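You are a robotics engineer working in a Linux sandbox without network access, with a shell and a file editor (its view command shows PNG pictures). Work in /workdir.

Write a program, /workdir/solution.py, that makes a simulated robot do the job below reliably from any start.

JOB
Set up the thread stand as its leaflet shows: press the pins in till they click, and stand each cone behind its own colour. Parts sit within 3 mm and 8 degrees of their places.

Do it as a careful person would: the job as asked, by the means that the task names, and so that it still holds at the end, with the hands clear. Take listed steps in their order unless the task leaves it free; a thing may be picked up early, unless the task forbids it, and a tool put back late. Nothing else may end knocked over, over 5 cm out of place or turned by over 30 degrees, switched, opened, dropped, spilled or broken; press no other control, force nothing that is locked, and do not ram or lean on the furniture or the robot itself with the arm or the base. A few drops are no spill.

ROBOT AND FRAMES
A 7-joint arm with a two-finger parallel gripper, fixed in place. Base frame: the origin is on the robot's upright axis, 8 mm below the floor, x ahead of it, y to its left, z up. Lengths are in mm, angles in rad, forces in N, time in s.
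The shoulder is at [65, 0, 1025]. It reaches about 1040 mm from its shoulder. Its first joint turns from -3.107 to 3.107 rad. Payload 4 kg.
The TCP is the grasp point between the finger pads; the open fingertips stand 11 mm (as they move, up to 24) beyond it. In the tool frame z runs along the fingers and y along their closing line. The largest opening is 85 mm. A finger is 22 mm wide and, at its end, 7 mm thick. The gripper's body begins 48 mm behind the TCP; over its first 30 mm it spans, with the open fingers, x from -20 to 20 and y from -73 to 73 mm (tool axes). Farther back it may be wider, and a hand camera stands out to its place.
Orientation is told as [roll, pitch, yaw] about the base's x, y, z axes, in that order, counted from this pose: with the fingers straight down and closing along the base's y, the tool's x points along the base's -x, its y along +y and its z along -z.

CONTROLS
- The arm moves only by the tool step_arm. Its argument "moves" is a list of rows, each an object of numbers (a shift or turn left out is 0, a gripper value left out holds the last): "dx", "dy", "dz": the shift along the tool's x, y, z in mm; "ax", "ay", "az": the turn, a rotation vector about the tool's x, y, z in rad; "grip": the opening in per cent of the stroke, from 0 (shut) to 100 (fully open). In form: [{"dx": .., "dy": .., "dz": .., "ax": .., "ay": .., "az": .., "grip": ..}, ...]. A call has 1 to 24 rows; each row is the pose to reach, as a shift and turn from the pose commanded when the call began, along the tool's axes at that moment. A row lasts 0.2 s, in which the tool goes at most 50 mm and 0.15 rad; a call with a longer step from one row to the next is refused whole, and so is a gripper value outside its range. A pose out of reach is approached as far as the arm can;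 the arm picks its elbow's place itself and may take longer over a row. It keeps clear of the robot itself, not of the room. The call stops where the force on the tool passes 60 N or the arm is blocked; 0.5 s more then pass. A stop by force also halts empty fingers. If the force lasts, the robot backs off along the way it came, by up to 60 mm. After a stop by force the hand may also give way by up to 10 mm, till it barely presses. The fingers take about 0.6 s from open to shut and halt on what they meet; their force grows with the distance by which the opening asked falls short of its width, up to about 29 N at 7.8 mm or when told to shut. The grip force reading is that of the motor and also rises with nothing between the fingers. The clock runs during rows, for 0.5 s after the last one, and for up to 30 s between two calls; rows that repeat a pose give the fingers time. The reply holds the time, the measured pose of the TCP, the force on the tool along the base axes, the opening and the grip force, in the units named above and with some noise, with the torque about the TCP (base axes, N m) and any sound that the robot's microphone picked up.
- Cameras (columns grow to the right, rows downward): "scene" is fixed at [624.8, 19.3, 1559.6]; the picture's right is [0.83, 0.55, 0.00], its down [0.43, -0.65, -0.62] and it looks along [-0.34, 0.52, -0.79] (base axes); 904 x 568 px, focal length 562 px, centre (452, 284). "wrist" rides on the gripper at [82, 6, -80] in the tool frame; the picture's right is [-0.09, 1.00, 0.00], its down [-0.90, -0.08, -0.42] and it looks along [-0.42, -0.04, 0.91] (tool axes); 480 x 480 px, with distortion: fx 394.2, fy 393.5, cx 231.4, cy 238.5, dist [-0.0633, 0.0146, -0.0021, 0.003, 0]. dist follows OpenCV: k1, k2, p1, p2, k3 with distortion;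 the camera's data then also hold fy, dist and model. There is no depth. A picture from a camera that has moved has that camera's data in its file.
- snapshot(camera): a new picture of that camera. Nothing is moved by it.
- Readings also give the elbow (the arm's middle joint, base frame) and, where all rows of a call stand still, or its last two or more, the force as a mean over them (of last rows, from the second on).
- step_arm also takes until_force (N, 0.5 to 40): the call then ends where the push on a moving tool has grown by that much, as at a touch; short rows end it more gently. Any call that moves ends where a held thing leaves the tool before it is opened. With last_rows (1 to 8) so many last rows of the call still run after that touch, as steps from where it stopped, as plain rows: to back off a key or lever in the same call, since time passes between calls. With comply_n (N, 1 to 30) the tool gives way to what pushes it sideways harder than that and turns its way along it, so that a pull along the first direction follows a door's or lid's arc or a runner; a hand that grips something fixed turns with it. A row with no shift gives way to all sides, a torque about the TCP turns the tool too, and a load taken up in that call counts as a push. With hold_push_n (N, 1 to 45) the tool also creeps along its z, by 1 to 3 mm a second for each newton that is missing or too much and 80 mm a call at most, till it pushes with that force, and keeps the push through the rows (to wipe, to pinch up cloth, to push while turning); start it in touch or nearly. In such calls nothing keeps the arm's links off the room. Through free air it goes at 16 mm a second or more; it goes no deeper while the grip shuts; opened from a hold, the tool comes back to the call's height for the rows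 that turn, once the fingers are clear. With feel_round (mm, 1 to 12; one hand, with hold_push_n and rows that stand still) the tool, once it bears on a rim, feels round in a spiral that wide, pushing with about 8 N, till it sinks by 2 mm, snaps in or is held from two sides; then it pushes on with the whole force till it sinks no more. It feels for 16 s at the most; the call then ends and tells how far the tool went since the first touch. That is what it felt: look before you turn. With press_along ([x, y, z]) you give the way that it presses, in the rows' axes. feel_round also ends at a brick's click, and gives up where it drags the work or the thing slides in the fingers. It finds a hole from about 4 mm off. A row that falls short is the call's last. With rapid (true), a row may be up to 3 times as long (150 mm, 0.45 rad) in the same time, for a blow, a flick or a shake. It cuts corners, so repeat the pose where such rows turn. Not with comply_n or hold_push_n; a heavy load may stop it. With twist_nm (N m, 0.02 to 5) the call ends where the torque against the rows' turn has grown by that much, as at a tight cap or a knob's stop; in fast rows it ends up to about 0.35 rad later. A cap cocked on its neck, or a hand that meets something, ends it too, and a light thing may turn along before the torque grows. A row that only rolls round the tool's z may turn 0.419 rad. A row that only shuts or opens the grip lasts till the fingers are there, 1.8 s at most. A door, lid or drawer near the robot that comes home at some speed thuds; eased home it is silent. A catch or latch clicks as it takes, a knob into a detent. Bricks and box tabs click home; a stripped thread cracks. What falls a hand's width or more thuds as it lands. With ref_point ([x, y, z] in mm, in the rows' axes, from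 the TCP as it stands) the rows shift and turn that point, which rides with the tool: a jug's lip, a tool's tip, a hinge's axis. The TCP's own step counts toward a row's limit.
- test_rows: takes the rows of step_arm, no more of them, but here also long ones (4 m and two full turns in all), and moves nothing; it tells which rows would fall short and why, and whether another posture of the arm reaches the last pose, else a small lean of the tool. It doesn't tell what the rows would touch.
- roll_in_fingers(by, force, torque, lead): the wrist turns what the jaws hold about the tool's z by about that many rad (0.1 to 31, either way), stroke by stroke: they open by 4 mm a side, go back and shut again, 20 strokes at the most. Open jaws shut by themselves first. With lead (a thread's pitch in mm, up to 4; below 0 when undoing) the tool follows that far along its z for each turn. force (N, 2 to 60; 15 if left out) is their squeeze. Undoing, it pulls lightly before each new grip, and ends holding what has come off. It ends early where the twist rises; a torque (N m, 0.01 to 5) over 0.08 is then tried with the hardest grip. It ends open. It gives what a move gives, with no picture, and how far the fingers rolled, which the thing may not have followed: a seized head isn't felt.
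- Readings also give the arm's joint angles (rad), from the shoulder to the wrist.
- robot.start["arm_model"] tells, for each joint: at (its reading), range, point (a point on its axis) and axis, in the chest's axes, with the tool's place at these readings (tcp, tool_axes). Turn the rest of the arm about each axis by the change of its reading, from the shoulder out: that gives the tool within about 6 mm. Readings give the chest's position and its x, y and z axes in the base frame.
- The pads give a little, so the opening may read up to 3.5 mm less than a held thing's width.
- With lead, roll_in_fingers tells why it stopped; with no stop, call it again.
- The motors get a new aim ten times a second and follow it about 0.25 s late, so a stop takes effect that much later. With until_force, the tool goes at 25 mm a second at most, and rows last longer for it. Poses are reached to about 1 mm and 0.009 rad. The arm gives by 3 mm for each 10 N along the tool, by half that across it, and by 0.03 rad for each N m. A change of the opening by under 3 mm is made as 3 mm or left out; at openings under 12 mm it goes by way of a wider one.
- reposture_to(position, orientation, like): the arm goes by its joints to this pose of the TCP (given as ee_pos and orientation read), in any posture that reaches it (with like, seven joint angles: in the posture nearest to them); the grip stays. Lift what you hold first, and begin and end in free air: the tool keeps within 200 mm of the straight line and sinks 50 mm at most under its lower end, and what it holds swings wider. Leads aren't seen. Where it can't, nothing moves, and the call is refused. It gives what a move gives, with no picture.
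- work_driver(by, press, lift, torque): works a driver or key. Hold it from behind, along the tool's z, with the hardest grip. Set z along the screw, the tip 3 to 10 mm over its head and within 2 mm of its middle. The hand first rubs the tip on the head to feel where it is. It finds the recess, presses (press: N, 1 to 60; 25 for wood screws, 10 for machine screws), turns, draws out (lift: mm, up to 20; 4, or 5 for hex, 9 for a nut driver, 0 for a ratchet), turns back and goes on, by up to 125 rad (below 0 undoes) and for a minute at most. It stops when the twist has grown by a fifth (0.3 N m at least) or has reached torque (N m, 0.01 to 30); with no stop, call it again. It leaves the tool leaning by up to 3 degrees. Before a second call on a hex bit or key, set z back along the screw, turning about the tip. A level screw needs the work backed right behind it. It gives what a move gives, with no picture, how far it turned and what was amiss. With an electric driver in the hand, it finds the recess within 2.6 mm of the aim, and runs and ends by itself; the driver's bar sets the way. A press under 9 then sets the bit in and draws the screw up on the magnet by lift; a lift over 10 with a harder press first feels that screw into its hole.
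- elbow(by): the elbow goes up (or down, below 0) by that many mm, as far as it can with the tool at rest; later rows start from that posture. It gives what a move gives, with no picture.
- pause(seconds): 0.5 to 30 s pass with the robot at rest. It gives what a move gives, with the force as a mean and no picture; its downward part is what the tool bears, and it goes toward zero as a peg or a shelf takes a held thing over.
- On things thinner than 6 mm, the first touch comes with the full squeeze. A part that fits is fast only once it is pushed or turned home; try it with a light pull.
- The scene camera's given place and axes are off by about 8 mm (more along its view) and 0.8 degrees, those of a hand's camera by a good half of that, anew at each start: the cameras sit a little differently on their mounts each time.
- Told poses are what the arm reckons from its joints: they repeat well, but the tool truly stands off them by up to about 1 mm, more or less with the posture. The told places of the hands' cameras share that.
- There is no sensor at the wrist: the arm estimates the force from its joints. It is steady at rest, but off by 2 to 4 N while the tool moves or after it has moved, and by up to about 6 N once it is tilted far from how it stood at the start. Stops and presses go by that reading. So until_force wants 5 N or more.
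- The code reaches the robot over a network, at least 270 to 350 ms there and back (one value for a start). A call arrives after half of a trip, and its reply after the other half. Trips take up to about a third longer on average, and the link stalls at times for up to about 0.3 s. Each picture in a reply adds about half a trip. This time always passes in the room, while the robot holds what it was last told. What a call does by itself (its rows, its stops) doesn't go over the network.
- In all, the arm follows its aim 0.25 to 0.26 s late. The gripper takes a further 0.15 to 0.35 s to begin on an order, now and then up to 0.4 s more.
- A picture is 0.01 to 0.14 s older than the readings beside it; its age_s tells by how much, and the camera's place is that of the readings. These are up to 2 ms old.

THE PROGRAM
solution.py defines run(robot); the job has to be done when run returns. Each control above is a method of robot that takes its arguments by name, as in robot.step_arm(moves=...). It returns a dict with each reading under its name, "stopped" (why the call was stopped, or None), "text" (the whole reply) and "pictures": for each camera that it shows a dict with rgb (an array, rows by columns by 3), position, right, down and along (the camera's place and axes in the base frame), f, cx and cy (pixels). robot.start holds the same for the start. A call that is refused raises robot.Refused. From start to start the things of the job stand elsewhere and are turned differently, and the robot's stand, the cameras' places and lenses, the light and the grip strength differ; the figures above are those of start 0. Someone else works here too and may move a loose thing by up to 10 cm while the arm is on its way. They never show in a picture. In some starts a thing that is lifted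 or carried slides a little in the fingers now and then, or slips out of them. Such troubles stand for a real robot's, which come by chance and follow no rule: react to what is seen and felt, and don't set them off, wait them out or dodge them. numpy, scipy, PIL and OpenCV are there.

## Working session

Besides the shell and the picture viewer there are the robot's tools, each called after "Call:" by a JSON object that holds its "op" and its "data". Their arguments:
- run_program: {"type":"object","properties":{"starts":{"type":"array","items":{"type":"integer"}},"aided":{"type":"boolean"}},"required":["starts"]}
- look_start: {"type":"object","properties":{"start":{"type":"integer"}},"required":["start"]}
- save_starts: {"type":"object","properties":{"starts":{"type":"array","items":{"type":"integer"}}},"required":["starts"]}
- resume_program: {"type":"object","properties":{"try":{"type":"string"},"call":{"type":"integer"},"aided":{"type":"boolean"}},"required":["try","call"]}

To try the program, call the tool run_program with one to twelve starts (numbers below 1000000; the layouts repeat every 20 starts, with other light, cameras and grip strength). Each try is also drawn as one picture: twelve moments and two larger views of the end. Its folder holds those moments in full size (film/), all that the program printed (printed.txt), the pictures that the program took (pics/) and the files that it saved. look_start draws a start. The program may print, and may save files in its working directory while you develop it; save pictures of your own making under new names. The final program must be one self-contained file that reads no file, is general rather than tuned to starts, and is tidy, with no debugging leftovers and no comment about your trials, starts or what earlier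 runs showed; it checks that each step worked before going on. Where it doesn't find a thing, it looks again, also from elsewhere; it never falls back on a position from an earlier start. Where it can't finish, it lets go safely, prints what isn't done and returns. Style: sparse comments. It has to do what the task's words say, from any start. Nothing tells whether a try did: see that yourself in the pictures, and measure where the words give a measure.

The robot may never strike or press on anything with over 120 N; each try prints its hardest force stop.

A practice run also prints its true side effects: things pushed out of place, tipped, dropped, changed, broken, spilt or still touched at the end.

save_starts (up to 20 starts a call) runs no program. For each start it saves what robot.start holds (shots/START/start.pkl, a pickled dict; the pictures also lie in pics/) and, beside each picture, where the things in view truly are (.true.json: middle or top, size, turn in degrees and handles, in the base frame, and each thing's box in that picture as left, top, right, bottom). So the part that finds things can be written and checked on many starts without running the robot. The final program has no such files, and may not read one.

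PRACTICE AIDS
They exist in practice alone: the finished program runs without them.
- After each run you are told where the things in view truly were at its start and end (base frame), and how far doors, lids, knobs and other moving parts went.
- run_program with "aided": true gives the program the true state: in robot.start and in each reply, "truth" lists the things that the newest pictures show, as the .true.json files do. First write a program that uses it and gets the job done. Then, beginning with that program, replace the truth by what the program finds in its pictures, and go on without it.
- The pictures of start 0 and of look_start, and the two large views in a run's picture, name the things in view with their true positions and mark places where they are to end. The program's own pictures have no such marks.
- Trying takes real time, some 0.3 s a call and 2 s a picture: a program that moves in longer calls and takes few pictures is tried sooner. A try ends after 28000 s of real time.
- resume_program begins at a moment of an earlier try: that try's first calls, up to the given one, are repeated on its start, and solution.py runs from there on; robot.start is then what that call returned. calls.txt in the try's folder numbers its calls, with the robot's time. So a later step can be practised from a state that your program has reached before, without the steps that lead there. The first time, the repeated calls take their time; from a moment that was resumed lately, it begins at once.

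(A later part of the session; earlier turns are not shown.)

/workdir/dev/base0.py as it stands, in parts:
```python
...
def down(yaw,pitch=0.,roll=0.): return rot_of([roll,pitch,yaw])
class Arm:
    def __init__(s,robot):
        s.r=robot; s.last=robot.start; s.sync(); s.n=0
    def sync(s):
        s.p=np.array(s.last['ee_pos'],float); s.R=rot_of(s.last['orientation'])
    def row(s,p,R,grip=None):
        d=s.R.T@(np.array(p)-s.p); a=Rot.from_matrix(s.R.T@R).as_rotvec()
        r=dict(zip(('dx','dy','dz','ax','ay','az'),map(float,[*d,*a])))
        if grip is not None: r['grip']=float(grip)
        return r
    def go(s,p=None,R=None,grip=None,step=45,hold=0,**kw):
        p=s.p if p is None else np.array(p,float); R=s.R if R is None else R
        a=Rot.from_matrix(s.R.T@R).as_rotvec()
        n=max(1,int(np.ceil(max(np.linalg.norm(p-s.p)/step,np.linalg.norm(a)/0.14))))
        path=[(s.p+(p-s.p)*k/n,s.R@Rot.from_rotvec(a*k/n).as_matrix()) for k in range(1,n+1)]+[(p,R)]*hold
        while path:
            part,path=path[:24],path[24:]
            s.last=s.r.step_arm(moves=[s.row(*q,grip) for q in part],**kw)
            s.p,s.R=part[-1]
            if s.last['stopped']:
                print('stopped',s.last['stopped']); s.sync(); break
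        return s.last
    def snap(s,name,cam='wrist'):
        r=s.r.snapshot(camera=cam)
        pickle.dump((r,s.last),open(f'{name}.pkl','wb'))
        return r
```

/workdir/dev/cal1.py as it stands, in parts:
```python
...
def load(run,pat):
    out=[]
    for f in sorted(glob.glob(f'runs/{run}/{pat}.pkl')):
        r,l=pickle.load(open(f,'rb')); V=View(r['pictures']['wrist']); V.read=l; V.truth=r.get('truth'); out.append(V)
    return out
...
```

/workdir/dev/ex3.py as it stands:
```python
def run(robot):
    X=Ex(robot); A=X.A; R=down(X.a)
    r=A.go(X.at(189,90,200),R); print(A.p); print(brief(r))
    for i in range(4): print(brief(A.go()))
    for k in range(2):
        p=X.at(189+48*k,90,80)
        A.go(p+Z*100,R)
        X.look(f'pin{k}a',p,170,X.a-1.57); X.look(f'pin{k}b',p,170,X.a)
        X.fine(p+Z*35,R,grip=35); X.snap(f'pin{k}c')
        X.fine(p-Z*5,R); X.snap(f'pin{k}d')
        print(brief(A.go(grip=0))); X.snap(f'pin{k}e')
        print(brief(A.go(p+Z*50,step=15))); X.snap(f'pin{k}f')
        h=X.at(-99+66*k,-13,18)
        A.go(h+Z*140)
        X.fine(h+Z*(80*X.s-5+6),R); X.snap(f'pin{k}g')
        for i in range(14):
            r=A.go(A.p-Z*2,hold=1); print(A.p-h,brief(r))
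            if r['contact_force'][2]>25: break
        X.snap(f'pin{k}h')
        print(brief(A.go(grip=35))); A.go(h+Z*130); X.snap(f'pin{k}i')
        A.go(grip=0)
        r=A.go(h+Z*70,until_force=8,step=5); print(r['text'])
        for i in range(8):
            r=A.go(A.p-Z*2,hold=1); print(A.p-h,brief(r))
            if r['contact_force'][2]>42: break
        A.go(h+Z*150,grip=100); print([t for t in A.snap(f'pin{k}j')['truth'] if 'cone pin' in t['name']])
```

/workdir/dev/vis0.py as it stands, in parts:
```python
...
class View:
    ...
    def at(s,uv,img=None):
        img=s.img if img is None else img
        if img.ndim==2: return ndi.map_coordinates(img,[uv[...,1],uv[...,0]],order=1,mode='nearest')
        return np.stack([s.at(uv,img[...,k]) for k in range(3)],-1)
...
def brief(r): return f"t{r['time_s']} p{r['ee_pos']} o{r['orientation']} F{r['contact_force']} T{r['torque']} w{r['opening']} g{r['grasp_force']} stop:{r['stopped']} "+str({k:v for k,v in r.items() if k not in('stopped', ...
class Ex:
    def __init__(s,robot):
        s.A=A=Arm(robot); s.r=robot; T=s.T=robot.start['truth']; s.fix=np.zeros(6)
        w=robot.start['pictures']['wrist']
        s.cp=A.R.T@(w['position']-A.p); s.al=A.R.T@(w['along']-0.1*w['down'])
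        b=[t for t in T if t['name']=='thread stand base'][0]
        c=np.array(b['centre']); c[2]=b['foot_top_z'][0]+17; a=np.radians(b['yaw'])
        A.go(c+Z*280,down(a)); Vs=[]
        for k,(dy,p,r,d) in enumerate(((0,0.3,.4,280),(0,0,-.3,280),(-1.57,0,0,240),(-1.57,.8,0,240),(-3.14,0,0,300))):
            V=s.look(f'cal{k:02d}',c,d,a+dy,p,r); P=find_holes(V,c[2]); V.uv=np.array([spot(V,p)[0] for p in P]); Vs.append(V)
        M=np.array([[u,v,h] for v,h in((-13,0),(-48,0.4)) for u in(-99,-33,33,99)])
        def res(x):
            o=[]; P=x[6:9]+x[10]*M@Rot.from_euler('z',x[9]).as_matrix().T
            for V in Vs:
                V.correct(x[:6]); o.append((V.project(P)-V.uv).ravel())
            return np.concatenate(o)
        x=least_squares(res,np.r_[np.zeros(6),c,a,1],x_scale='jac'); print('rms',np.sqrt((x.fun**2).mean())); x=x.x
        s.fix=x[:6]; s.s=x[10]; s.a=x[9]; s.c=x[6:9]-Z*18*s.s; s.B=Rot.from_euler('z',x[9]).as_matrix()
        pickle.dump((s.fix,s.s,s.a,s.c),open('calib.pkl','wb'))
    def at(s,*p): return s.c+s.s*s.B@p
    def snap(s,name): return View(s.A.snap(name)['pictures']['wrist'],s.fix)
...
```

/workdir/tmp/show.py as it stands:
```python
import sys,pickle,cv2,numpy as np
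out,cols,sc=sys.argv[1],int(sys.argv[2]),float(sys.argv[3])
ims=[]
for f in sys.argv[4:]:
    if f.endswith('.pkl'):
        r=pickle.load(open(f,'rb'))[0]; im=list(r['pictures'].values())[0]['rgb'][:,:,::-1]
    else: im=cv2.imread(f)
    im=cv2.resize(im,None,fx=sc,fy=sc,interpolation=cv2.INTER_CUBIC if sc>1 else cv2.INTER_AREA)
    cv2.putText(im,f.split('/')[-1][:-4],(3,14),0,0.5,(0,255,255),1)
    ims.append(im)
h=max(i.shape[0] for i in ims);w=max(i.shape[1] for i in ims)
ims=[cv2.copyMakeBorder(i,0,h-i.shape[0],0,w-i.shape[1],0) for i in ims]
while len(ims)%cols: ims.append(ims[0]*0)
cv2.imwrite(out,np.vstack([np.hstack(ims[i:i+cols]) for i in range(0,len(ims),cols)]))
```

View /workdir/tmp/b.png

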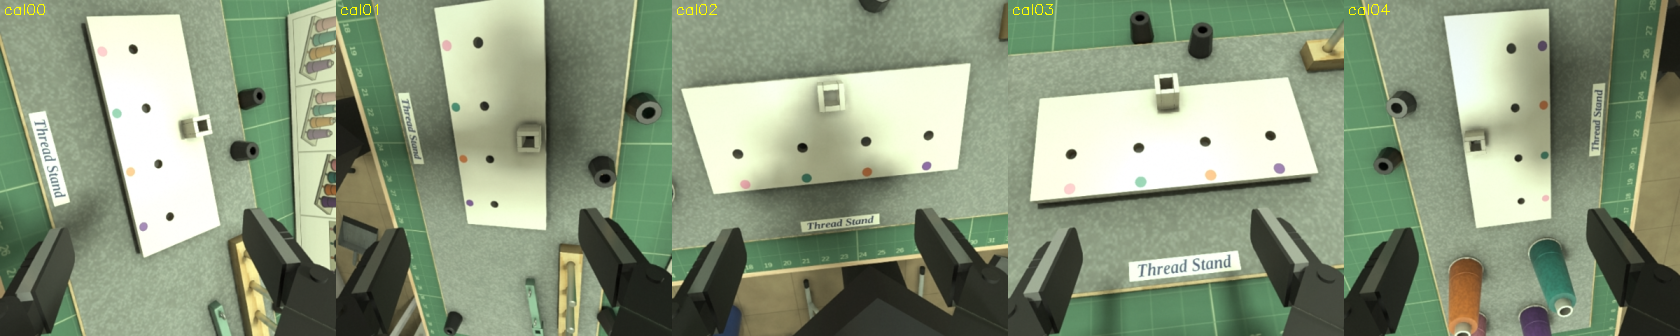

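```bash
cd /workdir; python3 - <<'E'
import pickle,glob,os
for f in sorted(glob.glob('runs/006_start1/pin*.pkl')):
    r,l=pickle.load(open(f,'rb'));print(f[-9:],l['time_s'],l['ee_pos'],l['contact_force'],[(t['centre'],t['yaw']) for t in r['truth'] if 'base' in t['name']],[t['centre'] for t in r['truth'] if 'cone pin' in t['name']][:1])
E
grep -o "out of reach.*" runs/006_start1/printed.txt | head -2 | cut -c1-400
```

```text
pin0a.pkl 37.7 [467.8, 393.7, 932.6] [-0.4, -0.3, -1.3] [([325.0, 438.0, 775.0], -46.0)] [[513.0, 367.0, 791.0]]
pin0b.pkl 42.3 [440.6, 430.0, 931.8] [2.3, -0.7, -2.7] [([325.0, 438.0, 775.0], -46.0)] [[513.0, 367.0, 791.0]]
pin0c.pkl 49.8 [407.7, 438.6, 873.2] [0.3, 1.1, -2.1] [([325.0, 438.0, 775.0], -46.0)] [[513.0, 367.0, 791.0]]
pin0d.pkl 53.5 [407.7, 438.6, 873.1] [0.2, 1.3, -2.2] [([325.0, 438.0, 775.0], -46.0)] [[513.0, 367.0, 791.0]]
pin0e.pkl 55.8 [407.6, 439.6, 873.3] [2.5, -0.3, -1.5] [([325.0, 438.0, 775.0], -46.0)] [[513.0, 367.0, 791.0]]
pin0f.pkl 61.2 [580.3, 256.7, 1026.6] [0.7, 0.6, -2.9] [] [[513.0, 367.0, 791.0]]
pin0g.pkl 72.3 [743.2, 112.7, 951.6] [1.0, 0.0, -2.0] [] [[513.0, 367.0, 791.0]]
pin0h.pkl 91.0 [743.3, 112.6, 923.4] [0.8, -0.4, 0.3] [] [[513.0, 367.0, 791.0]]
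pin0i.pkl 96.9 [752.3, 121.3, 926.3] [0.4, 0.2, -1.5] [] [[513.0, 367.0, 791.0]]
pin0j.pkl 114.3 [750.8, 120.7, 936.5] [0.1, 1.0, -3.0] [] [[513.0, 367.0, 791.0]]
pin1a.pkl 118.2 [755.8, 121.9, 931.8] [-0.9, 2.5, -1.2] [] [[513.0, 367.0, 791.0]]
pin1b.pkl 123.0 [711.3, 114.7, 931.7] [1.7, 1.0, -1.3] [] [[513.0, 367.0, 791.0]]
pin1c.pkl 132.4 [455.9, -66.2, 864.9] [0.2, 1.0, -1.2] [] [[513.0, 367.0, 791.0]]
pin1d.pkl 143.4 [392.2, 365.3, 821.1] [0.7, 1.3, -2.2] [([325.0, 438.0, 775.0], -46.0)] [[513.0, 367.0, 791.0]]
pin1e.pkl 145.6 [392.2, 365.1, 821.3] [0.6, 1.1, -2.1] [([325.0, 438.0, 775.0], -46.0)] [[513.0, 367.0, 791.0]]
pin1f.pkl 155.0 [763.9, 76.7, 917.5] [1.0, 2.1, -1.3] [] [[570.0, 321.0, 791.0]]
pin1g.pkl 169.6 [108.6, 546.2, 844.7] [1.3, 0.8, -1.5] [([382.0, 394.0, 775.0], -46.0)] [[570.0, 321.0, 791.0]]
pin1h.pkl 188.2 [107.8, 546.7, 817.3] [-0.4, -1.3, -1.4] [([382.0, 394.0, 775.0], -46.0)] [[570.0, 321.0, 791.0]]
pin1i.pkl 194.4 [495.4, 12.8, 934.7] [-0.3, 0.3, -1.2] [([382.0, 394.0, 775.0], -46.0)] [[570.0, 321.0, 791.0]]
pin1j.pkl 211.9 [495.0, 13.5, 954.5] [1.7, 0.2, -1.4] [([382.0, 394.0, 775.0], -46.0)] [[570.0, 321.0, 791.0]]
out of reach, approached as far as the arm can': 'row 17 (row 17: joint 6, 7 at its end (1 is at the shoulder); short by 6.0 mm and 0.105 rad)'}
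out of reach, approached as far as the arm can': 'row 9 (row 9: joint 4 at its end (1 is at the shoulder); short by 4.0 mm and 0.0 rad)'}
```

```bash
cd /workdir
python3 - <<'E'
s=open('dev/base0.py').read()
s=s.replace('''        a=Rot.from_matrix(s.R.T@R).as_rotvec()
        n=max(1,int(np.ceil(max(np.linalg.norm(p-s.p)/step,np.linalg.norm(a)/0.14))))
        path=[(s.p+(p-s.p)*k/n,s.R@Rot.from_rotvec(a*k/n).as_matrix()) for k in range(1,n+1)]+[(p,R)]*hold
''','''        (l0,y0),(l1,y1)=split(s.p,s.R),split(p,R)
        n=max(1,int(np.ceil(max(np.linalg.norm(p-s.p)/step,np.hypot(np.linalg.norm(l1-l0),y1-y0)/0.115))))
        path=[(s.p+(p-s.p)*k/n,Rot.from_rotvec(l0+(l1-l0)*k/n).as_matrix()@down(y0+(y1-y0)*k/n)) for k in range(1,n+1)]+[(p,R)]*hold
''')
s=s.replace('''class Arm:''','''def split(p,R):
    w=np.cross([0,0,-1.],R[:,2]); n=np.linalg.norm(w); lean=w/max(n,1e-9)*np.arctan2(n,-R[2,2])
    Q=Rot.from_rotvec(-lean).as_matrix()@R; az=np.arctan2(p[1],p[0]-65)
    return lean,az-(az-np.arctan2(-Q[1,0],-Q[0,0]))%(2*np.pi)
class Arm:''')
s=s.replace('''            if s.last['stopped']:''','''            assert not any(k.startswith('out of reach') for k in s.last),s.last['text']
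            if s.last['stopped']:''')
open('dev/base0.py','w').write(s)
E
cat dev/base0.py dev/vis0.py dev/ex3.py > solution.py
```

```text
(no output)
```

Call:
{"op": "run_program", "data": {"starts": [1], "aided": true}}

```text
start 1: the program crashed; ended at 22 s after 8 calls; force stops 0; side effects: none; picture: runs/007_start1/film.png
truly, at the start (base frame, mm): cone holder middle [418.0, 557.0, 760.0], turned 44.0 degrees; pink thread cone middle [153.0, 740.0, 806.0], turned 163.0 degrees; cone holder middle [440.0, 485.0, 767.0], turned 132.0 degrees; teal thread cone middle [151.0, 551.0, 806.0], turned 37.0 degrees; cone holder middle [636.0, 328.0, 764.0], turned -2.0 degrees; orange thread cone middle [231.0, 650.0, 806.0], turned -70.0 degrees; cone holder middle [493.0, 101.0, 767.0], turned -104.0 degrees; purple thread cone middle [68.0, 670.0, 806.0], turned -99.0 degrees; square mast middle [650.0, 226.0, 842.0], turned -43.0 degrees; guide bar middle [589.0, 222.0, 766.0], turned -40.0 degrees; cone pin middle [513.0, 367.0, 791.0], turned -26.0 degrees; cone pin middle [545.0, 334.0, 791.0], turned 137.0 degrees; cone pin middle [577.0, 301.0, 791.0], turned -142.0 degrees; cone pin middle [609.0, 268.0, 791.0], turned 10.0 degrees; thread stand base middle [325.0, 438.0, 775.0], turned -46.0 degrees; thread stand project board middle [325.0, 438.0, 763.0], turned -46.0 degrees
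truly, at the end (base frame, mm): cone holder middle [418.0, 557.0, 760.0], turned 44.0 degrees; pink thread cone middle [153.0, 740.0, 806.0], turned 163.0 degrees; cone holder middle [440.0, 485.0, 767.0], turned 132.0 degrees; teal thread cone middle [151.0, 551.0, 806.0], turned 37.0 degrees; cone holder middle [636.0, 328.0, 764.0], turned -2.0 degrees; orange thread cone middle [231.0, 650.0, 806.0], turned -70.0 degrees; cone holder middle [493.0, 101.0, 767.0], turned -104.0 degrees; purple thread cone middle [68.0, 670.0, 806.0], turned -99.0 degrees; square mast middle [650.0, 226.0, 842.0], turned -43.0 degrees; guide bar middle [589.0, 222.0, 766.0], turned -40.0 degrees; cone pin middle [513.0, 367.0, 791.0], turned -26.0 degrees; cone pin middle [545.0, 334.0, 791.0], turned 137.0 degrees; cone pin middle [577.0, 301.0, 791.0], turned -142.0 degrees; cone pin middle [609.0, 268.0, 791.0], turned 10.0 degrees; thread stand base middle [325.0, 438.0, 775.0], turned -46.0 degrees; thread stand project board middle [325.0, 438.0, 763.0], turned -46.0 degrees
Traceback (most recent call last):
  File "solution.py", line 120, in run
    X=Ex(robot); A=X.A; R=down(X.a)
  File "solution.py", line 97, in __init__
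    V=s.look(f'cal{k:02d}',c,d,a+dy,p,r); P=find_holes(V,c[2]); V.uv=np.array([spot(V,p)[0] for p in P]); Vs.append(V)
  File "solution.py", line 110, in look
    R=down(yaw,pitch,roll); s.A.go(t-R@(s.cp+s.al*d),R,hold=4); return s.snap(name)
                            ~~~~~~^^^^^^^^^^^^^^^^^^^^^^^^^^^^
  File "solution.py", line 29, in go
    assert not any(k.startswith('out of reach') for k in s.last),s.last['text']
           ^^^^^^^^^^^^^^^^^^^^^^^^^^^^^^^^^^^^^^^^^^^^^^^^^^^^^
AssertionError: time_s: 21.4
ee_pos: [240.8, 372.3, 868.3]
orientation: [0.0, 0.756, -2.372]
contact_force: [1.1, -0.6, -2.5]
torque: [0.15, -0.02, -0.24]
opening: 85.2
grasp_force: 0.0
joint angles: [0.653, 0.831, -1.185, 2.525, 1.967, 1.318, -2.492]
elbow: [309.0, 179.1, 1312.9]
out of reach, approached as far as the arm can: row 7 (row 7: joint 4 at its end (1 is at the shoulder); short by 6.0 mm and 0.035 rad)
joints allow a turn about the tool's z of: [0.698, -5.585]
chest position: [0.0, -0.1, 1024.6]
chest axes: [[1.0, 0.0, 0.0], [0.0, 1.0, 0.0], [0.0, 0.0, 1.0]]
```

```bash
cd /workdir; sed -i 's/(-1.57,.8,0,240)/(-1.57,.55,0,240)/' dev/vis0.py; cat dev/base0.py dev/vis0.py dev/ex3.py > solution.py
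```

```text
(no output)
```

Call:
{"op": "run_program", "data": {"starts": [1], "aided": true}}

```text
start 1: the program ran to its end; ended at 186 s after 119 calls; force stops 0; side effects: none; picture: runs/008_start1/film.png
truly, at the start (base frame, mm): cone holder middle [418.0, 557.0, 760.0], turned 44.0 degrees; pink thread cone middle [153.0, 740.0, 806.0], turned 163.0 degrees; cone holder middle [440.0, 485.0, 767.0], turned 132.0 degrees; teal thread cone middle [151.0, 551.0, 806.0], turned 37.0 degrees; cone holder middle [636.0, 328.0, 764.0], turned -2.0 degrees; orange thread cone middle [231.0, 650.0, 806.0], turned -70.0 degrees; cone holder middle [493.0, 101.0, 767.0], turned -104.0 degrees; purple thread cone middle [68.0, 670.0, 806.0], turned -99.0 degrees; square mast middle [650.0, 226.0, 842.0], turned -43.0 degrees; guide bar middle [589.0, 222.0, 766.0], turned -40.0 degrees; cone pin middle [513.0, 367.0, 791.0], turned -26.0 degrees; cone pin middle [545.0, 334.0, 791.0], turned 137.0 degrees; cone pin middle [577.0, 301.0, 791.0], turned -142.0 degrees; cone pin middle [609.0, 268.0, 791.0], turned 10.0 degrees; thread stand base middle [325.0, 438.0, 775.0], turned -46.0 degrees; thread stand project board middle [325.0, 438.0, 763.0], turned -46.0 degrees
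truly, at the end (base frame, mm): cone holder middle [418.0, 557.0, 760.0], turned 44.0 degrees; cone holder middle [440.0, 486.0, 767.0], turned 132.0 degrees; teal thread cone middle [151.0, 551.0, 806.0], turned 37.0 degrees; cone holder middle [636.0, 328.0, 764.0], turned -2.0 degrees; cone holder middle [493.0, 101.0, 767.0], turned -104.0 degrees; purple thread cone middle [68.0, 670.0, 806.0], turned -99.0 degrees; square mast middle [650.0, 227.0, 842.0], turned -43.0 degrees; guide bar middle [589.0, 222.0, 766.0], turned -40.0 degrees; cone pin middle [250.0, 499.0, 797.0], turned -27.0 degrees; cone pin middle [276.0, 471.0, 792.0], turned 151.0 degrees; cone pin middle [578.0, 301.0, 791.0], turned -142.0 degrees; cone pin middle [610.0, 268.0, 791.0], turned 10.0 degrees; thread stand base middle [325.0, 438.0, 775.0], turned -46.0 degrees; thread stand project board middle [325.0, 438.0, 763.0], turned -46.0 degrees; thread stand leaflet middle [616.0, 598.0, 878.0], turned -54.0 degrees
3, -0.49] w9.6 g33.8 stop:None {}
[-1.08 -0.09 56.05] t163.0 p[292.9, 454.5, 840.9] o[0.009, -0.003, -0.799] F[-2.8, 0.5, 24.4] T[-0.57, 0.12, -0.47] w9.3 g34.0 stop:None {}
[-1.08 -0.09 54.05] t164.3 p[292.2, 455.1, 840.5] o[0.009, -0.001, -0.799] F[-3.2, -0.4, 26.9] T[-0.42, 0.18, -0.45] w9.3 g33.5 stop:None {}
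t166.8 p[292.4, 455.1, 840.4] o[0.009, -0.003, -0.799] F[0.7, 1.1, 0.3] T[-0.17, 0.1, -0.43] w30.1 g0.0 stop:None {'mean force': [0.97, 0.89, 0.33]}
time_s: 173.7
ee_pos: [295.3, 452.6, 840.0]
orientation: [0.002, 0.002, -0.799]
contact_force: [-0.4, 0.9, -1.4]
torque: [-0.25, 0.17, -0.24]
opening: 0.0
grasp_force: 25.7
joint angles: [0.476, 1.105, -1.286, 1.546, 1.084, 1.326, 0.447]
elbow: [395.9, 161.9, 1219.1]
joints allow a turn about the tool's z of: [5.061, -2.618]
chest position: [0.0, -0.1, 1024.6]
chest axes: [[1.0, 0.0, 0.0], [0.0, 1.0, 0.0], [0.0, 0.0, 1.0]]
[ 0.  0. 68.] t175.0 p[295.2, 452.3, 837.6] o[0.002, 0.002, -0.799] F[1.8, -0.4, -1.2] T[-0.15, 0.55, -0.29] w0.0 g25.8 stop:None {}
[ 0.  0. 66.] t176.3 p[295.2, 452.4, 835.5] o[0.002, 0.002, -0.799] F[2.3, 0.1, -1.3] T[-0.16, 0.55, -0.23] w0.0 g25.1 stop:None {}
[ 0.  0. 64.] t177.6 p[295.2, 452.5, 833.7] o[0.002, 0.002, -0.799] F[0.4, 0.9, -2.0] T[-0.16, 0.21, -0.29] w0.0 g25.9 stop:None {}
[ 0.  0. 62.] t178.8 p[295.1, 452.4, 831.8] o[0.002, 0.002, -0.799] F[0.2, 0.1, -0.9] T[-0.01, 0.15, -0.37] w0.0 g25.2 stop:None {}
[ 0.  0. 60.] t180.2 p[295.2, 452.5, 829.7] o[0.002, 0.002, -0.799] F[3.3, 0.7, -1.1] T[-0.12, 0.6, -0.27] w0.0 g25.6 stop:None {}
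[ 0.  0. 58.] t181.5 p[295.2, 452.3, 827.9] o[0.002, 0.002, -0.799] F[2.9, -0.3, -1.8] T[0.03, 0.48, -0.31] w0.0 g25.7 stop:None {}
[ 0.  0. 56.] t182.8 p[295.1, 452.5, 825.8] o[0.002, 0.002, -0.799] F[3.3, 0.4, -1.4] T[-0.06, 0.56, -0.3] w0.0 g25.4 stop:None {}
[ 0.  0. 54.] t184.0 p[295.3, 452.3, 823.6] o[0.002, 0.002, -0.799] F[0.8, -0.7, -1.7] T[0.09, 0.25, -0.25] w0.0 g25.3 stop:None {}
[{'name': 'cone pin', 'centre': [250.0, 499.0, 797.0], 'size': [10.0, 10.0, 77.0], 'yaw': -27.0, 'tilt': 1, 'foot_top_z': [758.0, 835.0]}, {'name': 'cone pin', 'centre': [276.0, 471.0, 792.0], 'size': [10.0, 10.0, 77.0], 'yaw': 151.0, 'tilt': 54, 'foot_top_z': [765.0, 819.0]}, {'name': 'cone pin', 'centre': [578.0, 301.0, 791.0], 'size': [10.0, 10.0, 77.0], 'yaw': -142.0, 'tilt': 0, 'foot_top_z': [753.0, 829.0]}, {'name': 'cone pin', 'centre': [610.0, 268.0, 791.0], 'size': [10.0, 10.0, 77.0], 'yaw': 10.0, 'tilt': 0, 'foot_top_z': [753.0, 829.0]}]
```

```bash
cd /workdir; R=runs/008_start1; grep -v -E "^(time_s|ee_pos|orient|contact|torque|opening|grasp|joint|elbow|chest)" $R/printed.txt | sed 's/stop:None//; s/{}//' | cut -c1-170 | head -85;  python3 tmp/show.py tmp/b.png 5 0.8 $R/pin0[b-i].pkl $R/pin1[cefghij].pkl
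```

```text
rms 0.07444577941182433
[513.24 368.15 944.24]
t34.5 p[513.0, 367.8, 943.5] o[-0.002, 0.005, -0.798] F[0.1, 0.3, 0.0] T[0.05, 0.12, -0.28] w85.2 g0.1  
t35.6 p[512.8, 368.1, 943.8] o[-0.002, 0.004, -0.799] F[0.1, 0.4, 0.1] T[0.03, 0.1, -0.28] w85.2 g0.0  {'mean force': [0.11, 0.22, 0.01]}
t36.7 p[512.8, 368.0, 943.7] o[-0.002, 0.004, -0.799] F[0.1, 0.3, 0.0] T[0.04, 0.11, -0.27] w85.2 g0.1  {'mean force': [0.12, 0.23, 0.01]}
t37.7 p[512.8, 368.1, 943.7] o[-0.002, 0.004, -0.799] F[0.0, 0.3, 0.1] T[0.05, 0.09, -0.27] w85.2 g0.1  {'mean force': [0.12, 0.25, 0.0]}
t38.8 p[512.8, 368.1, 943.7] o[-0.002, 0.004, -0.799] F[0.3, 0.4, 0.1] T[0.03, 0.14, -0.28] w85.2 g0.0  {'mean force': [0.08, 0.26, 0.0]}
   err [ 0.04  0.25 -0.16] [0.   0.   3.72]
   err [-0.06  0.05  0.74] [ 0.    0.   -5.28]
   err [ 0.04 -0.05 -0.36] [0.   0.   2.72]
   err [ 0.64  0.25 -0.36] [0.   0.   2.72]
   err [-0.46  0.35  0.64] [ 0.    0.   -5.28]
   err [-0.26 -0.75 -0.36] [0.   0.   2.72]
t62.6 p[513.2, 368.8, 824.7] o[-0.002, 0.0, -0.804] F[0.4, 0.2, -0.6] T[-0.11, 0.49, -0.51] w9.6 g33.9  {'mean force': [0.64, 0.58, -0.76]}
t64.8 p[512.2, 368.4, 879.2] o[0.0, 0.0, -0.804] F[0.4, 1.3, -0.7] T[-0.14, 0.27, -0.24] w9.6 g33.6  
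   err [0.14 0.5  0.37] [0.   0.   3.72]
   err [ 0.14 -0.6   0.47] [ 0.    0.   -5.28]
   err [ 0.24  0.6  -0.83] [0.   0.   3.72]
[ 0.28 -0.11 76.45] t74.5 p[250.3, 497.3, 845.6] o[0.0, 0.0, -0.805] F[1.3, 2.1, -2.2] T[-0.38, 0.29, -0.31] w9.6 g33.2  
[ 0.28 -0.11 74.45] t75.8 p[250.5, 497.4, 844.0] o[0.0, 0.0, -0.805] F[2.0, 0.7, -2.1] T[-0.05, 0.37, -0.36] w9.6 g33.7  
[ 0.28 -0.11 72.45] t77.0 p[250.5, 497.1, 841.8] o[0.0, 0.0, -0.805] F[0.6, 0.8, -1.7] T[-0.13, 0.05, -0.33] w9.6 g33.8  
[ 0.28 -0.11 70.45] t78.3 p[250.3, 497.8, 841.1] o[0.0, 0.002, -0.805] F[2.2, 1.1, 0.8] T[0.02, 0.38, -0.29] w9.6 g34.2  
[ 0.28 -0.11 68.45] t79.6 p[250.0, 498.1, 838.9] o[0.002, 0.003, -0.804] F[-0.2, 0.4, 0.3] T[0.27, 0.22, -0.33] w9.6 g34.0  
[ 0.28 -0.11 66.45] t80.9 p[249.9, 497.9, 838.4] o[0.002, 0.005, -0.804] F[-1.2, 2.2, 3.2] T[0.12, 0.08, -0.3] w9.6 g34.1  
[ 0.28 -0.11 64.45] t82.2 p[249.8, 498.1, 836.2] o[0.004, 0.005, -0.804] F[-0.9, 2.8, 1.6] T[0.01, 0.19, -0.32] w9.6 g33.6  
[ 0.28 -0.11 62.45] t83.5 p[249.8, 498.1, 835.8] o[0.004, 0.005, -0.804] F[-1.0, 2.3, 3.9] T[-0.06, 0.18, -0.31] w9.6 g33.8  
[ 0.28 -0.11 60.45] t84.8 p[250.0, 497.9, 835.3] o[0.0, 0.005, -0.803] F[-2.4, 1.1, 6.8] T[-0.09, 0.2, -0.33] w9.6 g33.7  
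[ 0.28 -0.11 58.45] t86.1 p[250.0, 498.0, 834.6] o[0.004, 0.004, -0.804] F[-1.2, 0.8, 9.4] T[-0.13, 0.15, -0.34] w9.6 g33.5  
[ 0.28 -0.11 56.45] t87.4 p[249.9, 498.0, 834.1] o[0.004, 0.004, -0.804] F[-1.3, 0.2, 11.4] T[-0.16, 0.14, -0.34] w9.6 g33.4  
[ 0.28 -0.11 54.45] t88.6 p[249.9, 498.2, 830.1] o[0.004, 0.002, -0.804] F[-0.8, 2.9, 10.5] T[-0.38, 0.15, -0.27] w9.6 g33.5  {'heard': 'snap'}
[ 0.28 -0.11 52.45] t89.9 p[249.9, 498.3, 830.1] o[0.004, 0.002, -0.804] F[-0.9, 1.8, 13.9] T[-0.41, 0.16, -0.27] w9.6 g34.0  
[ 0.28 -0.11 50.45] t91.2 p[249.9, 498.4, 830.0] o[0.004, 0.0, -0.805] F[-0.9, 1.0, 17.7] T[-0.48, 0.16, -0.27] w9.6 g33.9  
t93.7 p[250.0, 498.4, 830.0] o[0.0, 0.002, -0.804] F[0.8, 0.3, -1.3] T[0.04, 0.2, -0.3] w30.1 g0.0  {'mean force': [0.64, 0.68, -0.88]}
stopped stopped in row 10: the force on the tool changed by as much as was asked; the commanded pose now lies on the row's line, as far along as the tool got
stopped in row 10: the force on the tool changed by as much as was asked; the commanded pose now lies on the row's line, as far along as the tool got
[-0.84  0.3  87.22] t101.5 p[250.0, 498.0, 859.1] o[0.004, 0.002, -0.805] F[1.1, 0.1, 3.0] T[-0.08, 0.27, -0.33] w0.0 g23.8  
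[-0.84  0.3  85.22] t102.8 p[250.1, 498.4, 859.1] o[0.004, 0.002, -0.805] F[0.9, -0.6, 6.1] T[-0.06, 0.26, -0.34] w0.0 g24.4  
[-0.84  0.3  83.22] t104.0 p[250.4, 498.5, 859.0] o[0.005, 0.004, -0.805] F[0.9, -0.4, 9.3] T[-0.08, 0.31, -0.34] w0.0 g23.8  
[-0.84  0.3  81.22] t105.3 p[250.6, 498.7, 859.0] o[0.007, 0.004, -0.804] F[0.8, -0.6, 12.6] T[-0.11, 0.29, -0.34] w0.0 g23.6  
[-0.84  0.3  79.22] t106.6 p[250.2, 499.2, 859.0] o[0.009, 0.004, -0.804] F[2.1, -1.0, 16.4] T[-0.06, 0.41, -0.31] w0.0 g24.1  
[-0.84  0.3  77.22] t107.9 p[250.4, 499.3, 859.0] o[0.01, 0.005, -0.804] F[1.3, -1.1, 19.5] T[-0.05, 0.44, -0.3] w0.0 g23.7  
[-0.84  0.3  75.22] t109.1 p[250.2, 499.6, 859.0] o[0.012, 0.005, -0.804] F[2.0, -1.4, 22.4] T[-0.04, 0.43, -0.31] w0.0 g23.9  
[-0.84  0.3  73.22] t110.4 p[250.6, 500.7, 858.4] o[0.014, 0.007, -0.805] F[0.1, -2.0, 24.9] T[0.18, 0.08, -0.39] w0.0 g23.8  
[{'name': 'cone pin', 'centre': [250.0, 498.0, 797.0], 'size': [10.0, 10.0, 77.0], 'yaw': -27.0, 'tilt': 1, 'foot_top_z': [758.0, 835.0]}, {'name': 'cone pin', 'centre': 
   err [-0.28 -0.46 -0.06] [ 2.83 -0.04 -5.28]
   err [-0.58  0.54 -0.16] [ 2.11 -0.74  3.72]
   err [ 0.62 -0.16 -0.26] [ 2.11 -0.74  3.72]
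   err [-0.88  0.14  0.24] [ 2.11 -0.74  3.72]
   err [ 0.02 -0.06 -0.06] [ 2.83 -0.04 -5.28]
   err [ 0.22 -0.46  0.04] [-1.44 -1.39 -0.28]
t138.4 p[545.0, 335.6, 824.3] o[0.0, 0.002, -0.801] F[0.7, 0.2, -1.4] T[0.0, 0.12, -0.21] w9.6 g33.6  {'mean force': [0.43, 0.12, -1.46]}
t140.6 p[545.5, 335.5, 879.1] o[0.002, 0.003, -0.801] F[1.9, 1.8, -0.3] T[-0.27, 0.12, -0.33] w9.6 g33.9  
   err [-0.69  0.51  0.27] [ 2.09 -2.15 -0.28]
   err [-0.39 -0.59  0.17] [ 2.09 -2.15 -0.28]
   err [ 0.51  0.71 -0.13] [ 1.5   5.63 -0.29]
[-1.08 -0.09 76.05] t150.3 p[294.2, 451.7, 846.1] o[0.003, -0.005, -0.801] F[1.6, -0.8, -1.4] T[0.04, 0.23, -0.37] w9.6 g34.0  
[-1.08 -0.09 74.05] t151.6 p[294.2, 451.7, 843.9] o[0.003, -0.005, -0.801] F[1.9, -0.4, -0.8] T[-0.05, 0.32, -0.42] w9.6 g33.8  
[-1.08 -0.09 72.05] t152.8 p[293.9, 451.7, 841.6] o[0.003, -0.005, -0.801] F[1.6, -0.3, -1.1] T[0.09, 0.2, -0.48] w9.6 g34.4  
[-1.08 -0.09 70.05] t154.2 p[294.1, 451.9, 841.2] o[0.005, -0.005, -0.801] F[1.5, -0.6, 1.5] T[0.08, 0.16, -0.47] w9.6 g34.0  
[-1.08 -0.09 68.05] t155.4 p[294.1, 452.1, 841.2] o[0.004, -0.007, -0.801] F[0.8, -1.9, 6.1] T[-0.03, 0.17, -0.48] w9.6 g33.3  
[-1.08 -0.09 66.05] t156.7 p[294.1, 452.4, 841.4] o[0.004, -0.009, -0.801] F[0.6, -2.6, 9.9] T[-0.11, 0.16, -0.49] w9.6 g33.6  
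[-1.08 -0.09 64.05] t157.9 p[294.2, 452.6, 841.4] o[0.004, -0.009, -0.801] F[0.6, -2.8, 11.6] T[-0.17, 0.18, -0.49] w9.6 g33.9  
[-1.08 -0.09 62.05] t159.2 p[294.2, 452.5, 841.4] o[0.005, -0.007, -0.801] F[0.2, -2.6, 14.8] T[-0.12, 0.17, -0.49] w9.6 g33.8  
[-1.08 -0.09 60.05] t160.5 p[294.0, 453.2, 841.3] o[0.007, -0.008, -0.801] F[-1.4, -3.0, 19.5] T[-0.26, 0.01, -0.49] w9.6 g33.6  
[-1.08 -0.09 58.05] t161.8 p[293.6, 453.9, 841.2] o[0.007, -0.007, -0.801] F[-2.0, -2.8, 21.0] T[-0.25, 0.03, -0.49] w9.6 g33.8  
[-1.08 -0.09 56.05] t163.0 p[292.9, 454.5, 840.9] o[0.009, -0.003, -0.799] F[-2.8, 0.5, 24.4] T[-0.57, 0.12, -0.47] w9.3 g34.0  
[-1.08 -0.09 54.05] t164.3 p[292.2, 455.1, 840.5] o[0.009, -0.001, -0.799] F[-3.2, -0.4, 26.9] T[-0.42, 0.18, -0.45] w9.3 g33.5  
t166.8 p[292.4, 455.1, 840.4] o[0.009, -0.003, -0.799] F[0.7, 1.1, 0.3] T[-0.17, 0.1, -0.43] w30.1 g0.0  {'mean force': [0.97, 0.89, 0.33]}
[ 0.  0. 68.] t175.0 p[295.2, 452.3, 837.6] o[0.002, 0.002, -0.799] F[1.8, -0.4, -1.2] T[-0.15, 0.55, -0.29] w0.0 g25.8  
[ 0.  0. 66.] t176.3 p[295.2, 452.4, 835.5] o[0.002, 0.002, -0.799] F[2.3, 0.1, -1.3] T[-0.16, 0.55, -0.23] w0.0 g25.1  
[ 0.  0. 64.] t177.6 p[295.2, 452.5, 833.7] o[0.002, 0.002, -0.799] F[0.4, 0.9, -2.0] T[-0.16, 0.21, -0.29] w0.0 g25.9  
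[ 0.  0. 62.] t178.8 p[295.1, 452.4, 831.8] o[0.002, 0.002, -0.799] F[0.2, 0.1, -0.9] T[-0.01, 0.15, -0.37] w0.0 g25.2  
[ 0.  0. 60.] t180.2 p[295.2, 452.5, 829.7] o[0.002, 0.002, -0.799] F[3.3, 0.7, -1.1] T[-0.12, 0.6, -0.27] w0.0 g25.6  
[ 0.  0. 58.] t181.5 p[295.2, 452.3, 827.9] o[0.002, 0.002, -0.799] F[2.9, -0.3, -1.8] T[0.03, 0.48, -0.31] w0.0 g25.7  
[ 0.  0. 56.] t182.8 p[295.1, 452.5, 825.8] o[0.002, 0.002, -0.799] F[3.3, 0.4, -1.4] T[-0.06, 0.56, -0.3] w0.0 g25.4  
[ 0.  0. 54.] t184.0 p[295.3, 452.3, 823.6] o[0.002, 0.002, -0.799] F[0.8, -0.7, -1.7] T[0.09, 0.25, -0.25] w0.0 g25.3  
[{'name': 'cone pin', 'centre': [250.0, 499.0, 797.0], 'size': [10.0, 10.0, 77.0], 'yaw': -27.0, 'tilt': 1, 'foot_top_z': [758.0, 835.0]}, {'name': 'cone pin', 'centre': 
```

View /workdir/tmp/b.png

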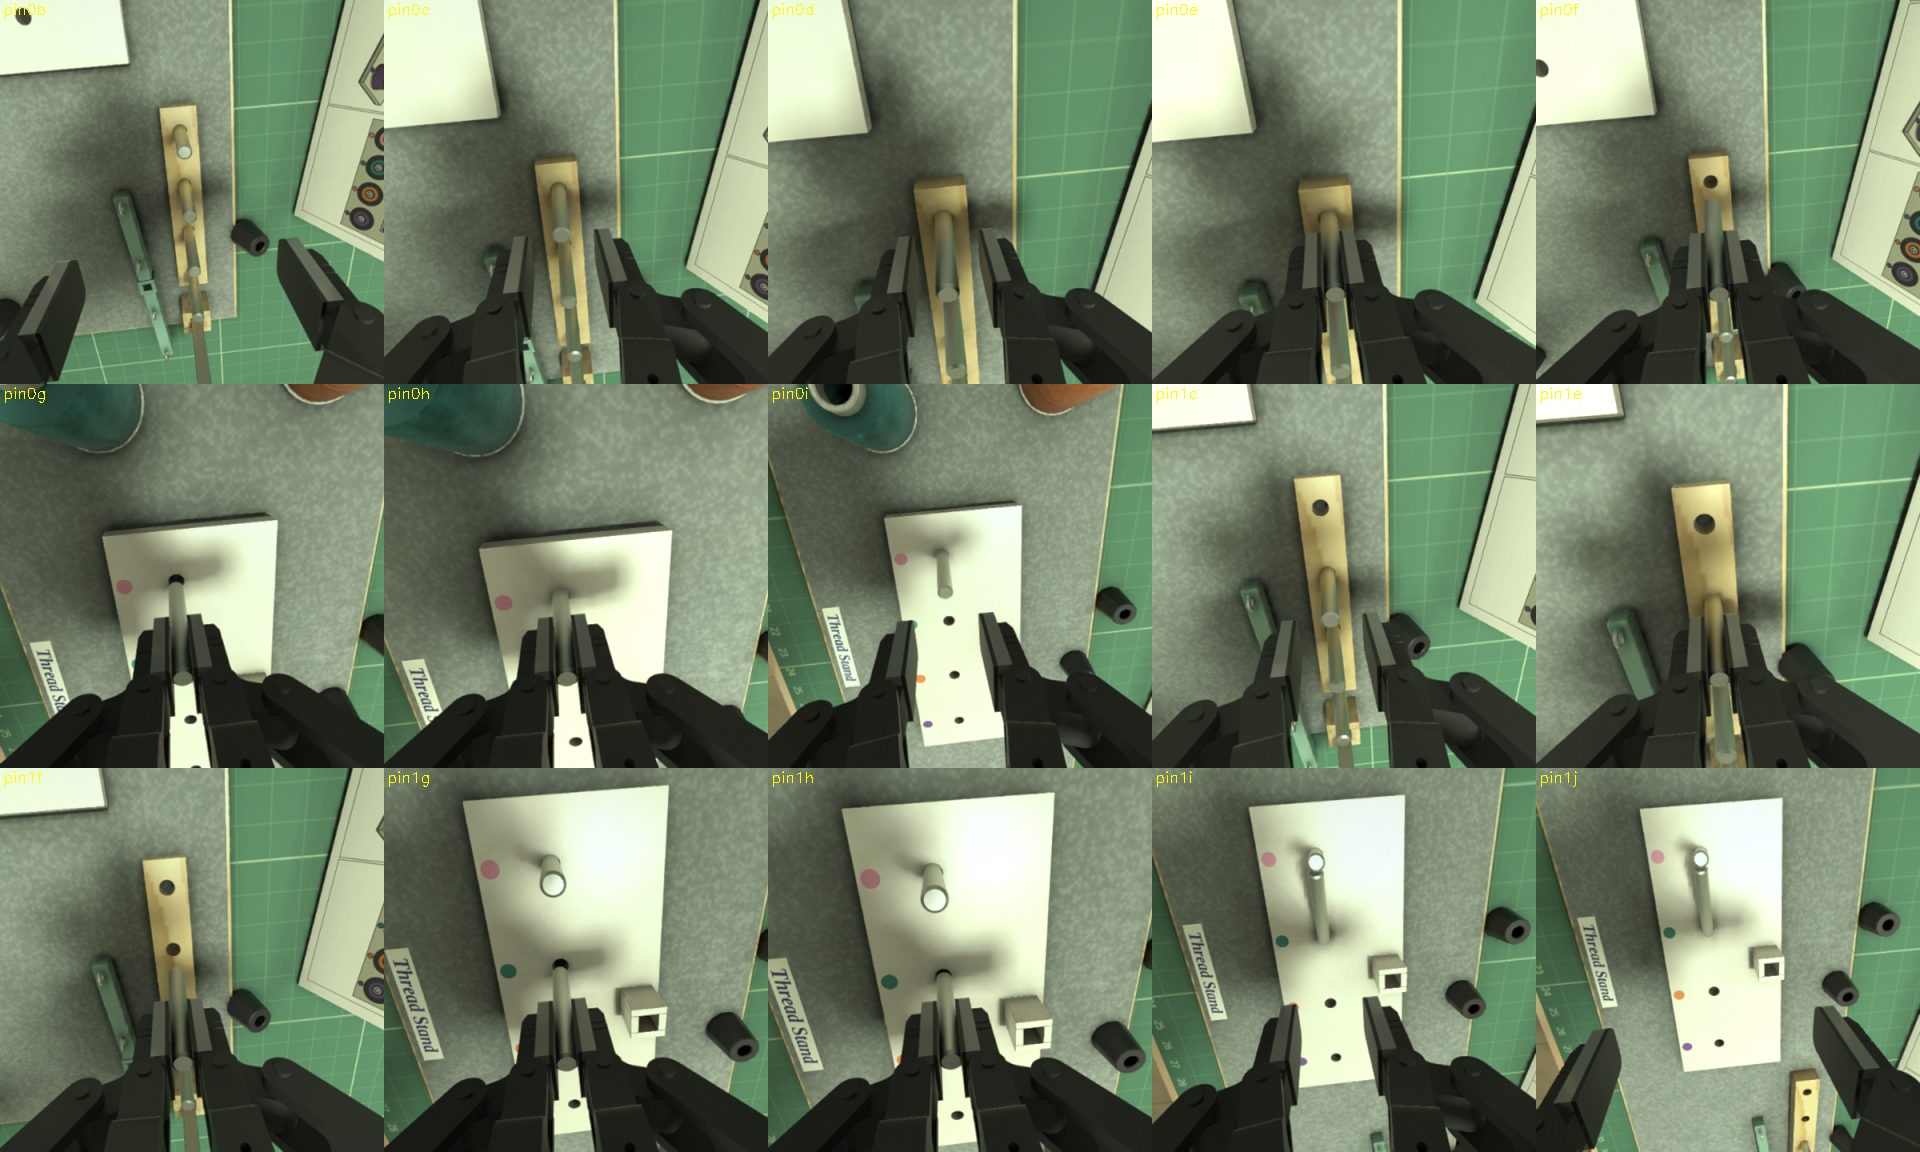

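```bash
cd /workdir
cat > dev/ex4.py <<'E'
import time
def run(robot):
    X=Ex(robot); A=X.A; R=down(X.a)
    p0=np.round(X.at(0,0,200)); r=A.go(p0,R,hold=2); print(p0)
    log=[]
    for i in list(range(1,13))+list(range(11,-1,-1)):
        r=A.go(p0+i*0.25,down(X.a+i*0.002,i*0.001,-i*0.001),hold=1); print(i*0.25,r['ee_pos']-p0,(np.array(r['orientation'])-[0,0,X.a])*1000)
    for k,off in enumerate(([1.5,0,0],[0,1.5,0],[-1,-1,0],[0,0,0])):
        p=X.at(189+48*k,90,80)
        R=down(X.a-(1.57 if k==3 else 0))
        A.go(p+Z*140,R,grip=30)
        if k==3: break
        A.go(p+Z*35); A.go(p-Z*10,step=15,hold=1)
        A.go(grip=0); A.go(p+Z*50,step=15)
        h=X.at(-99+66*k,-13,18)
        A.go(h+Z*140)
        A.go(h+Z*(80*X.s-10+3)+X.B@off,hold=2); X.snap(f'pin{k}g'); print(brief(A.last))
        r=A.go(hold_push_n=25,feel_round=3); print(brief(r)); A.sync()
        X.snap(f'pin{k}h')
        print(brief(A.go(hold=2)))
        print(brief(A.go(grip=35))); print(brief(A.go(h+Z*130)),A.p)
        print([t for t in A.snap(f'pin{k}j')['truth'] if 'cone pin' in t['name']][k])
E
cat dev/base0.py dev/vis0.py dev/ex4.py > solution.py
```

```text
(no output)
```

Call:
{"op": "run_program", "data": {"starts": [1], "aided": true}}

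```text
start 1: the program ran to its end; ended at 144 s after 80 calls; force stops 0; side effects: none; picture: runs/009_start1/film.png
truly, at the start (base frame, mm): cone holder middle [418.0, 557.0, 760.0], turned 44.0 degrees; pink thread cone middle [153.0, 740.0, 806.0], turned 163.0 degrees; cone holder middle [440.0, 485.0, 767.0], turned 132.0 degrees; teal thread cone middle [151.0, 551.0, 806.0], turned 37.0 degrees; cone holder middle [636.0, 328.0, 764.0], turned -2.0 degrees; orange thread cone middle [231.0, 650.0, 806.0], turned -70.0 degrees; cone holder middle [493.0, 101.0, 767.0], turned -104.0 degrees; purple thread cone middle [68.0, 670.0, 806.0], turned -99.0 degrees; square mast middle [650.0, 226.0, 842.0], turned -43.0 degrees; guide bar middle [589.0, 222.0, 766.0], turned -40.0 degrees; cone pin middle [513.0, 367.0, 791.0], turned -26.0 degrees; cone pin middle [545.0, 334.0, 791.0], turned 137.0 degrees; cone pin middle [577.0, 301.0, 791.0], turned -142.0 degrees; cone pin middle [609.0, 268.0, 791.0], turned 10.0 degrees; thread stand base middle [325.0, 438.0, 775.0], turned -46.0 degrees; thread stand project board middle [325.0, 438.0, 763.0], turned -46.0 degrees
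truly, at the end (base frame, mm): cone holder middle [418.0, 557.0, 760.0], turned 44.0 degrees; pink thread cone middle [153.0, 740.0, 806.0], turned 163.0 degrees; cone holder middle [440.0, 485.0, 767.0], turned 132.0 degrees; teal thread cone middle [151.0, 551.0, 806.0], turned 37.0 degrees; cone holder middle [636.0, 328.0, 764.0], turned -2.0 degrees; orange thread cone middle [231.0, 650.0, 806.0], turned -70.0 degrees; cone holder middle [493.0, 101.0, 767.0], turned -104.0 degrees; purple thread cone middle [68.0, 670.0, 806.0], turned -99.0 degrees; square mast middle [650.0, 227.0, 842.0], turned -43.0 degrees; guide bar middle [589.0, 222.0, 766.0], turned -40.0 degrees; cone pin middle [610.0, 268.0, 791.0], turned 10.0 degrees; thread stand leaflet middle [616.0, 598.0, 878.0], turned -54.0 degrees; thread stand project board middle [325.0, 438.0, 763.0], turned -46.0 degrees; thread stand base middle [325.0, 438.0, 775.0], turned -46.0 degrees
orce': [0.74, 0.37, -2.85]}
stopped stopped in row 1: it sank and bears again, or is held from two sides; the commanded pose is now the measured one
t108.8 p[293.2, 454.5, 824.1] o[-0.009, -0.019, -0.801] F[1.1, -1.4, -1.5] T[0.19, 0.47, -0.15] w9.6 g33.8 stop:stopped in row 1: it sank and bears again, or is held from two sides; the commanded pose is now the measured one {'mean force': [1.42, -0.06, 7.61], 'the tool went since the first touch': [-2.7, 0.6, -12.2], 'heard': 'snap', 'stopped in row 1': 'it sank and bears again, or is held from two sides; the commanded pose is now the measured one'}
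t110.9 p[293.1, 454.6, 824.1] o[-0.009, -0.019, -0.801] F[0.7, -1.5, -2.0] T[0.19, 0.44, -0.15] w9.6 g33.9 stop:None {'mean force': [0.74, -1.57, -2.0]}
t112.4 p[293.1, 454.6, 824.0] o[-0.009, -0.019, -0.801] F[0.7, -1.5, -2.0] T[0.19, 0.43, -0.14] w30.1 g0.0 stop:None {'mean force': [0.69, -1.49, -2.12]}
t113.8 p[294.2, 452.6, 900.2] o[-0.007, -0.019, -0.801] F[0.0, 1.2, 0.2] T[-0.17, 0.35, -0.32] w30.1 g0.1 stop:None {} [294.53 452.12 899.96]
{'name': 'cone pin', 'centre': [294.0, 453.0, 797.0], 'size': [10.0, 10.0, 77.0], 'yaw': 137.0, 'tilt': 2, 'foot_top_z': [759.0, 835.0]}
t128.7 p[337.0, 407.1, 839.7] o[0.002, -0.002, -0.799] F[0.5, 1.2, -1.8] T[-0.15, -0.04, -0.41] w9.6 g33.6 stop:None {'mean force': [0.87, 0.83, -2.02]}
stopped stopped in row 1: it sank and bears again, or is held from two sides; the commanded pose is now the measured one
t133.4 p[337.5, 408.3, 825.0] o[-0.004, -0.004, -0.799] F[1.1, 0.3, -0.2] T[0.1, 0.17, -0.38] w9.6 g33.7 stop:stopped in row 1: it sank and bears again, or is held from two sides; the commanded pose is now the measured one {'mean force': [0.74, 0.47, 7.97], 'the tool went since the first touch': [0.4, 0.6, -7.7], 'heard': 'snap', 'stopped in row 1': 'it sank and bears again, or is held from two sides; the commanded pose is now the measured one'}
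t135.4 p[337.5, 408.3, 825.0] o[-0.005, -0.004, -0.799] F[0.8, 0.0, -1.5] T[0.05, 0.18, -0.37] w9.6 g34.2 stop:None {'mean force': [0.77, -0.01, -1.29]}
t136.9 p[337.5, 408.3, 825.0] o[-0.005, -0.004, -0.799] F[0.9, 0.0, -1.4] T[0.07, 0.16, -0.38] w30.1 g0.0 stop:None {'mean force': [0.87, 0.05, -1.46]}
t138.9 p[338.4, 407.4, 898.6] o[-0.005, -0.004, -0.799] F[1.8, 1.1, -2.8] T[-0.01, 0.44, -0.39] w30.1 g0.1 stop:None {} [338.51 406.86 899.96]
{'name': 'cone pin', 'centre': [339.0, 407.0, 797.0], 'size': [10.0, 10.0, 77.0], 'yaw': -142.0, 'tilt': 0, 'foot_top_z': [759.0, 835.0]}
```

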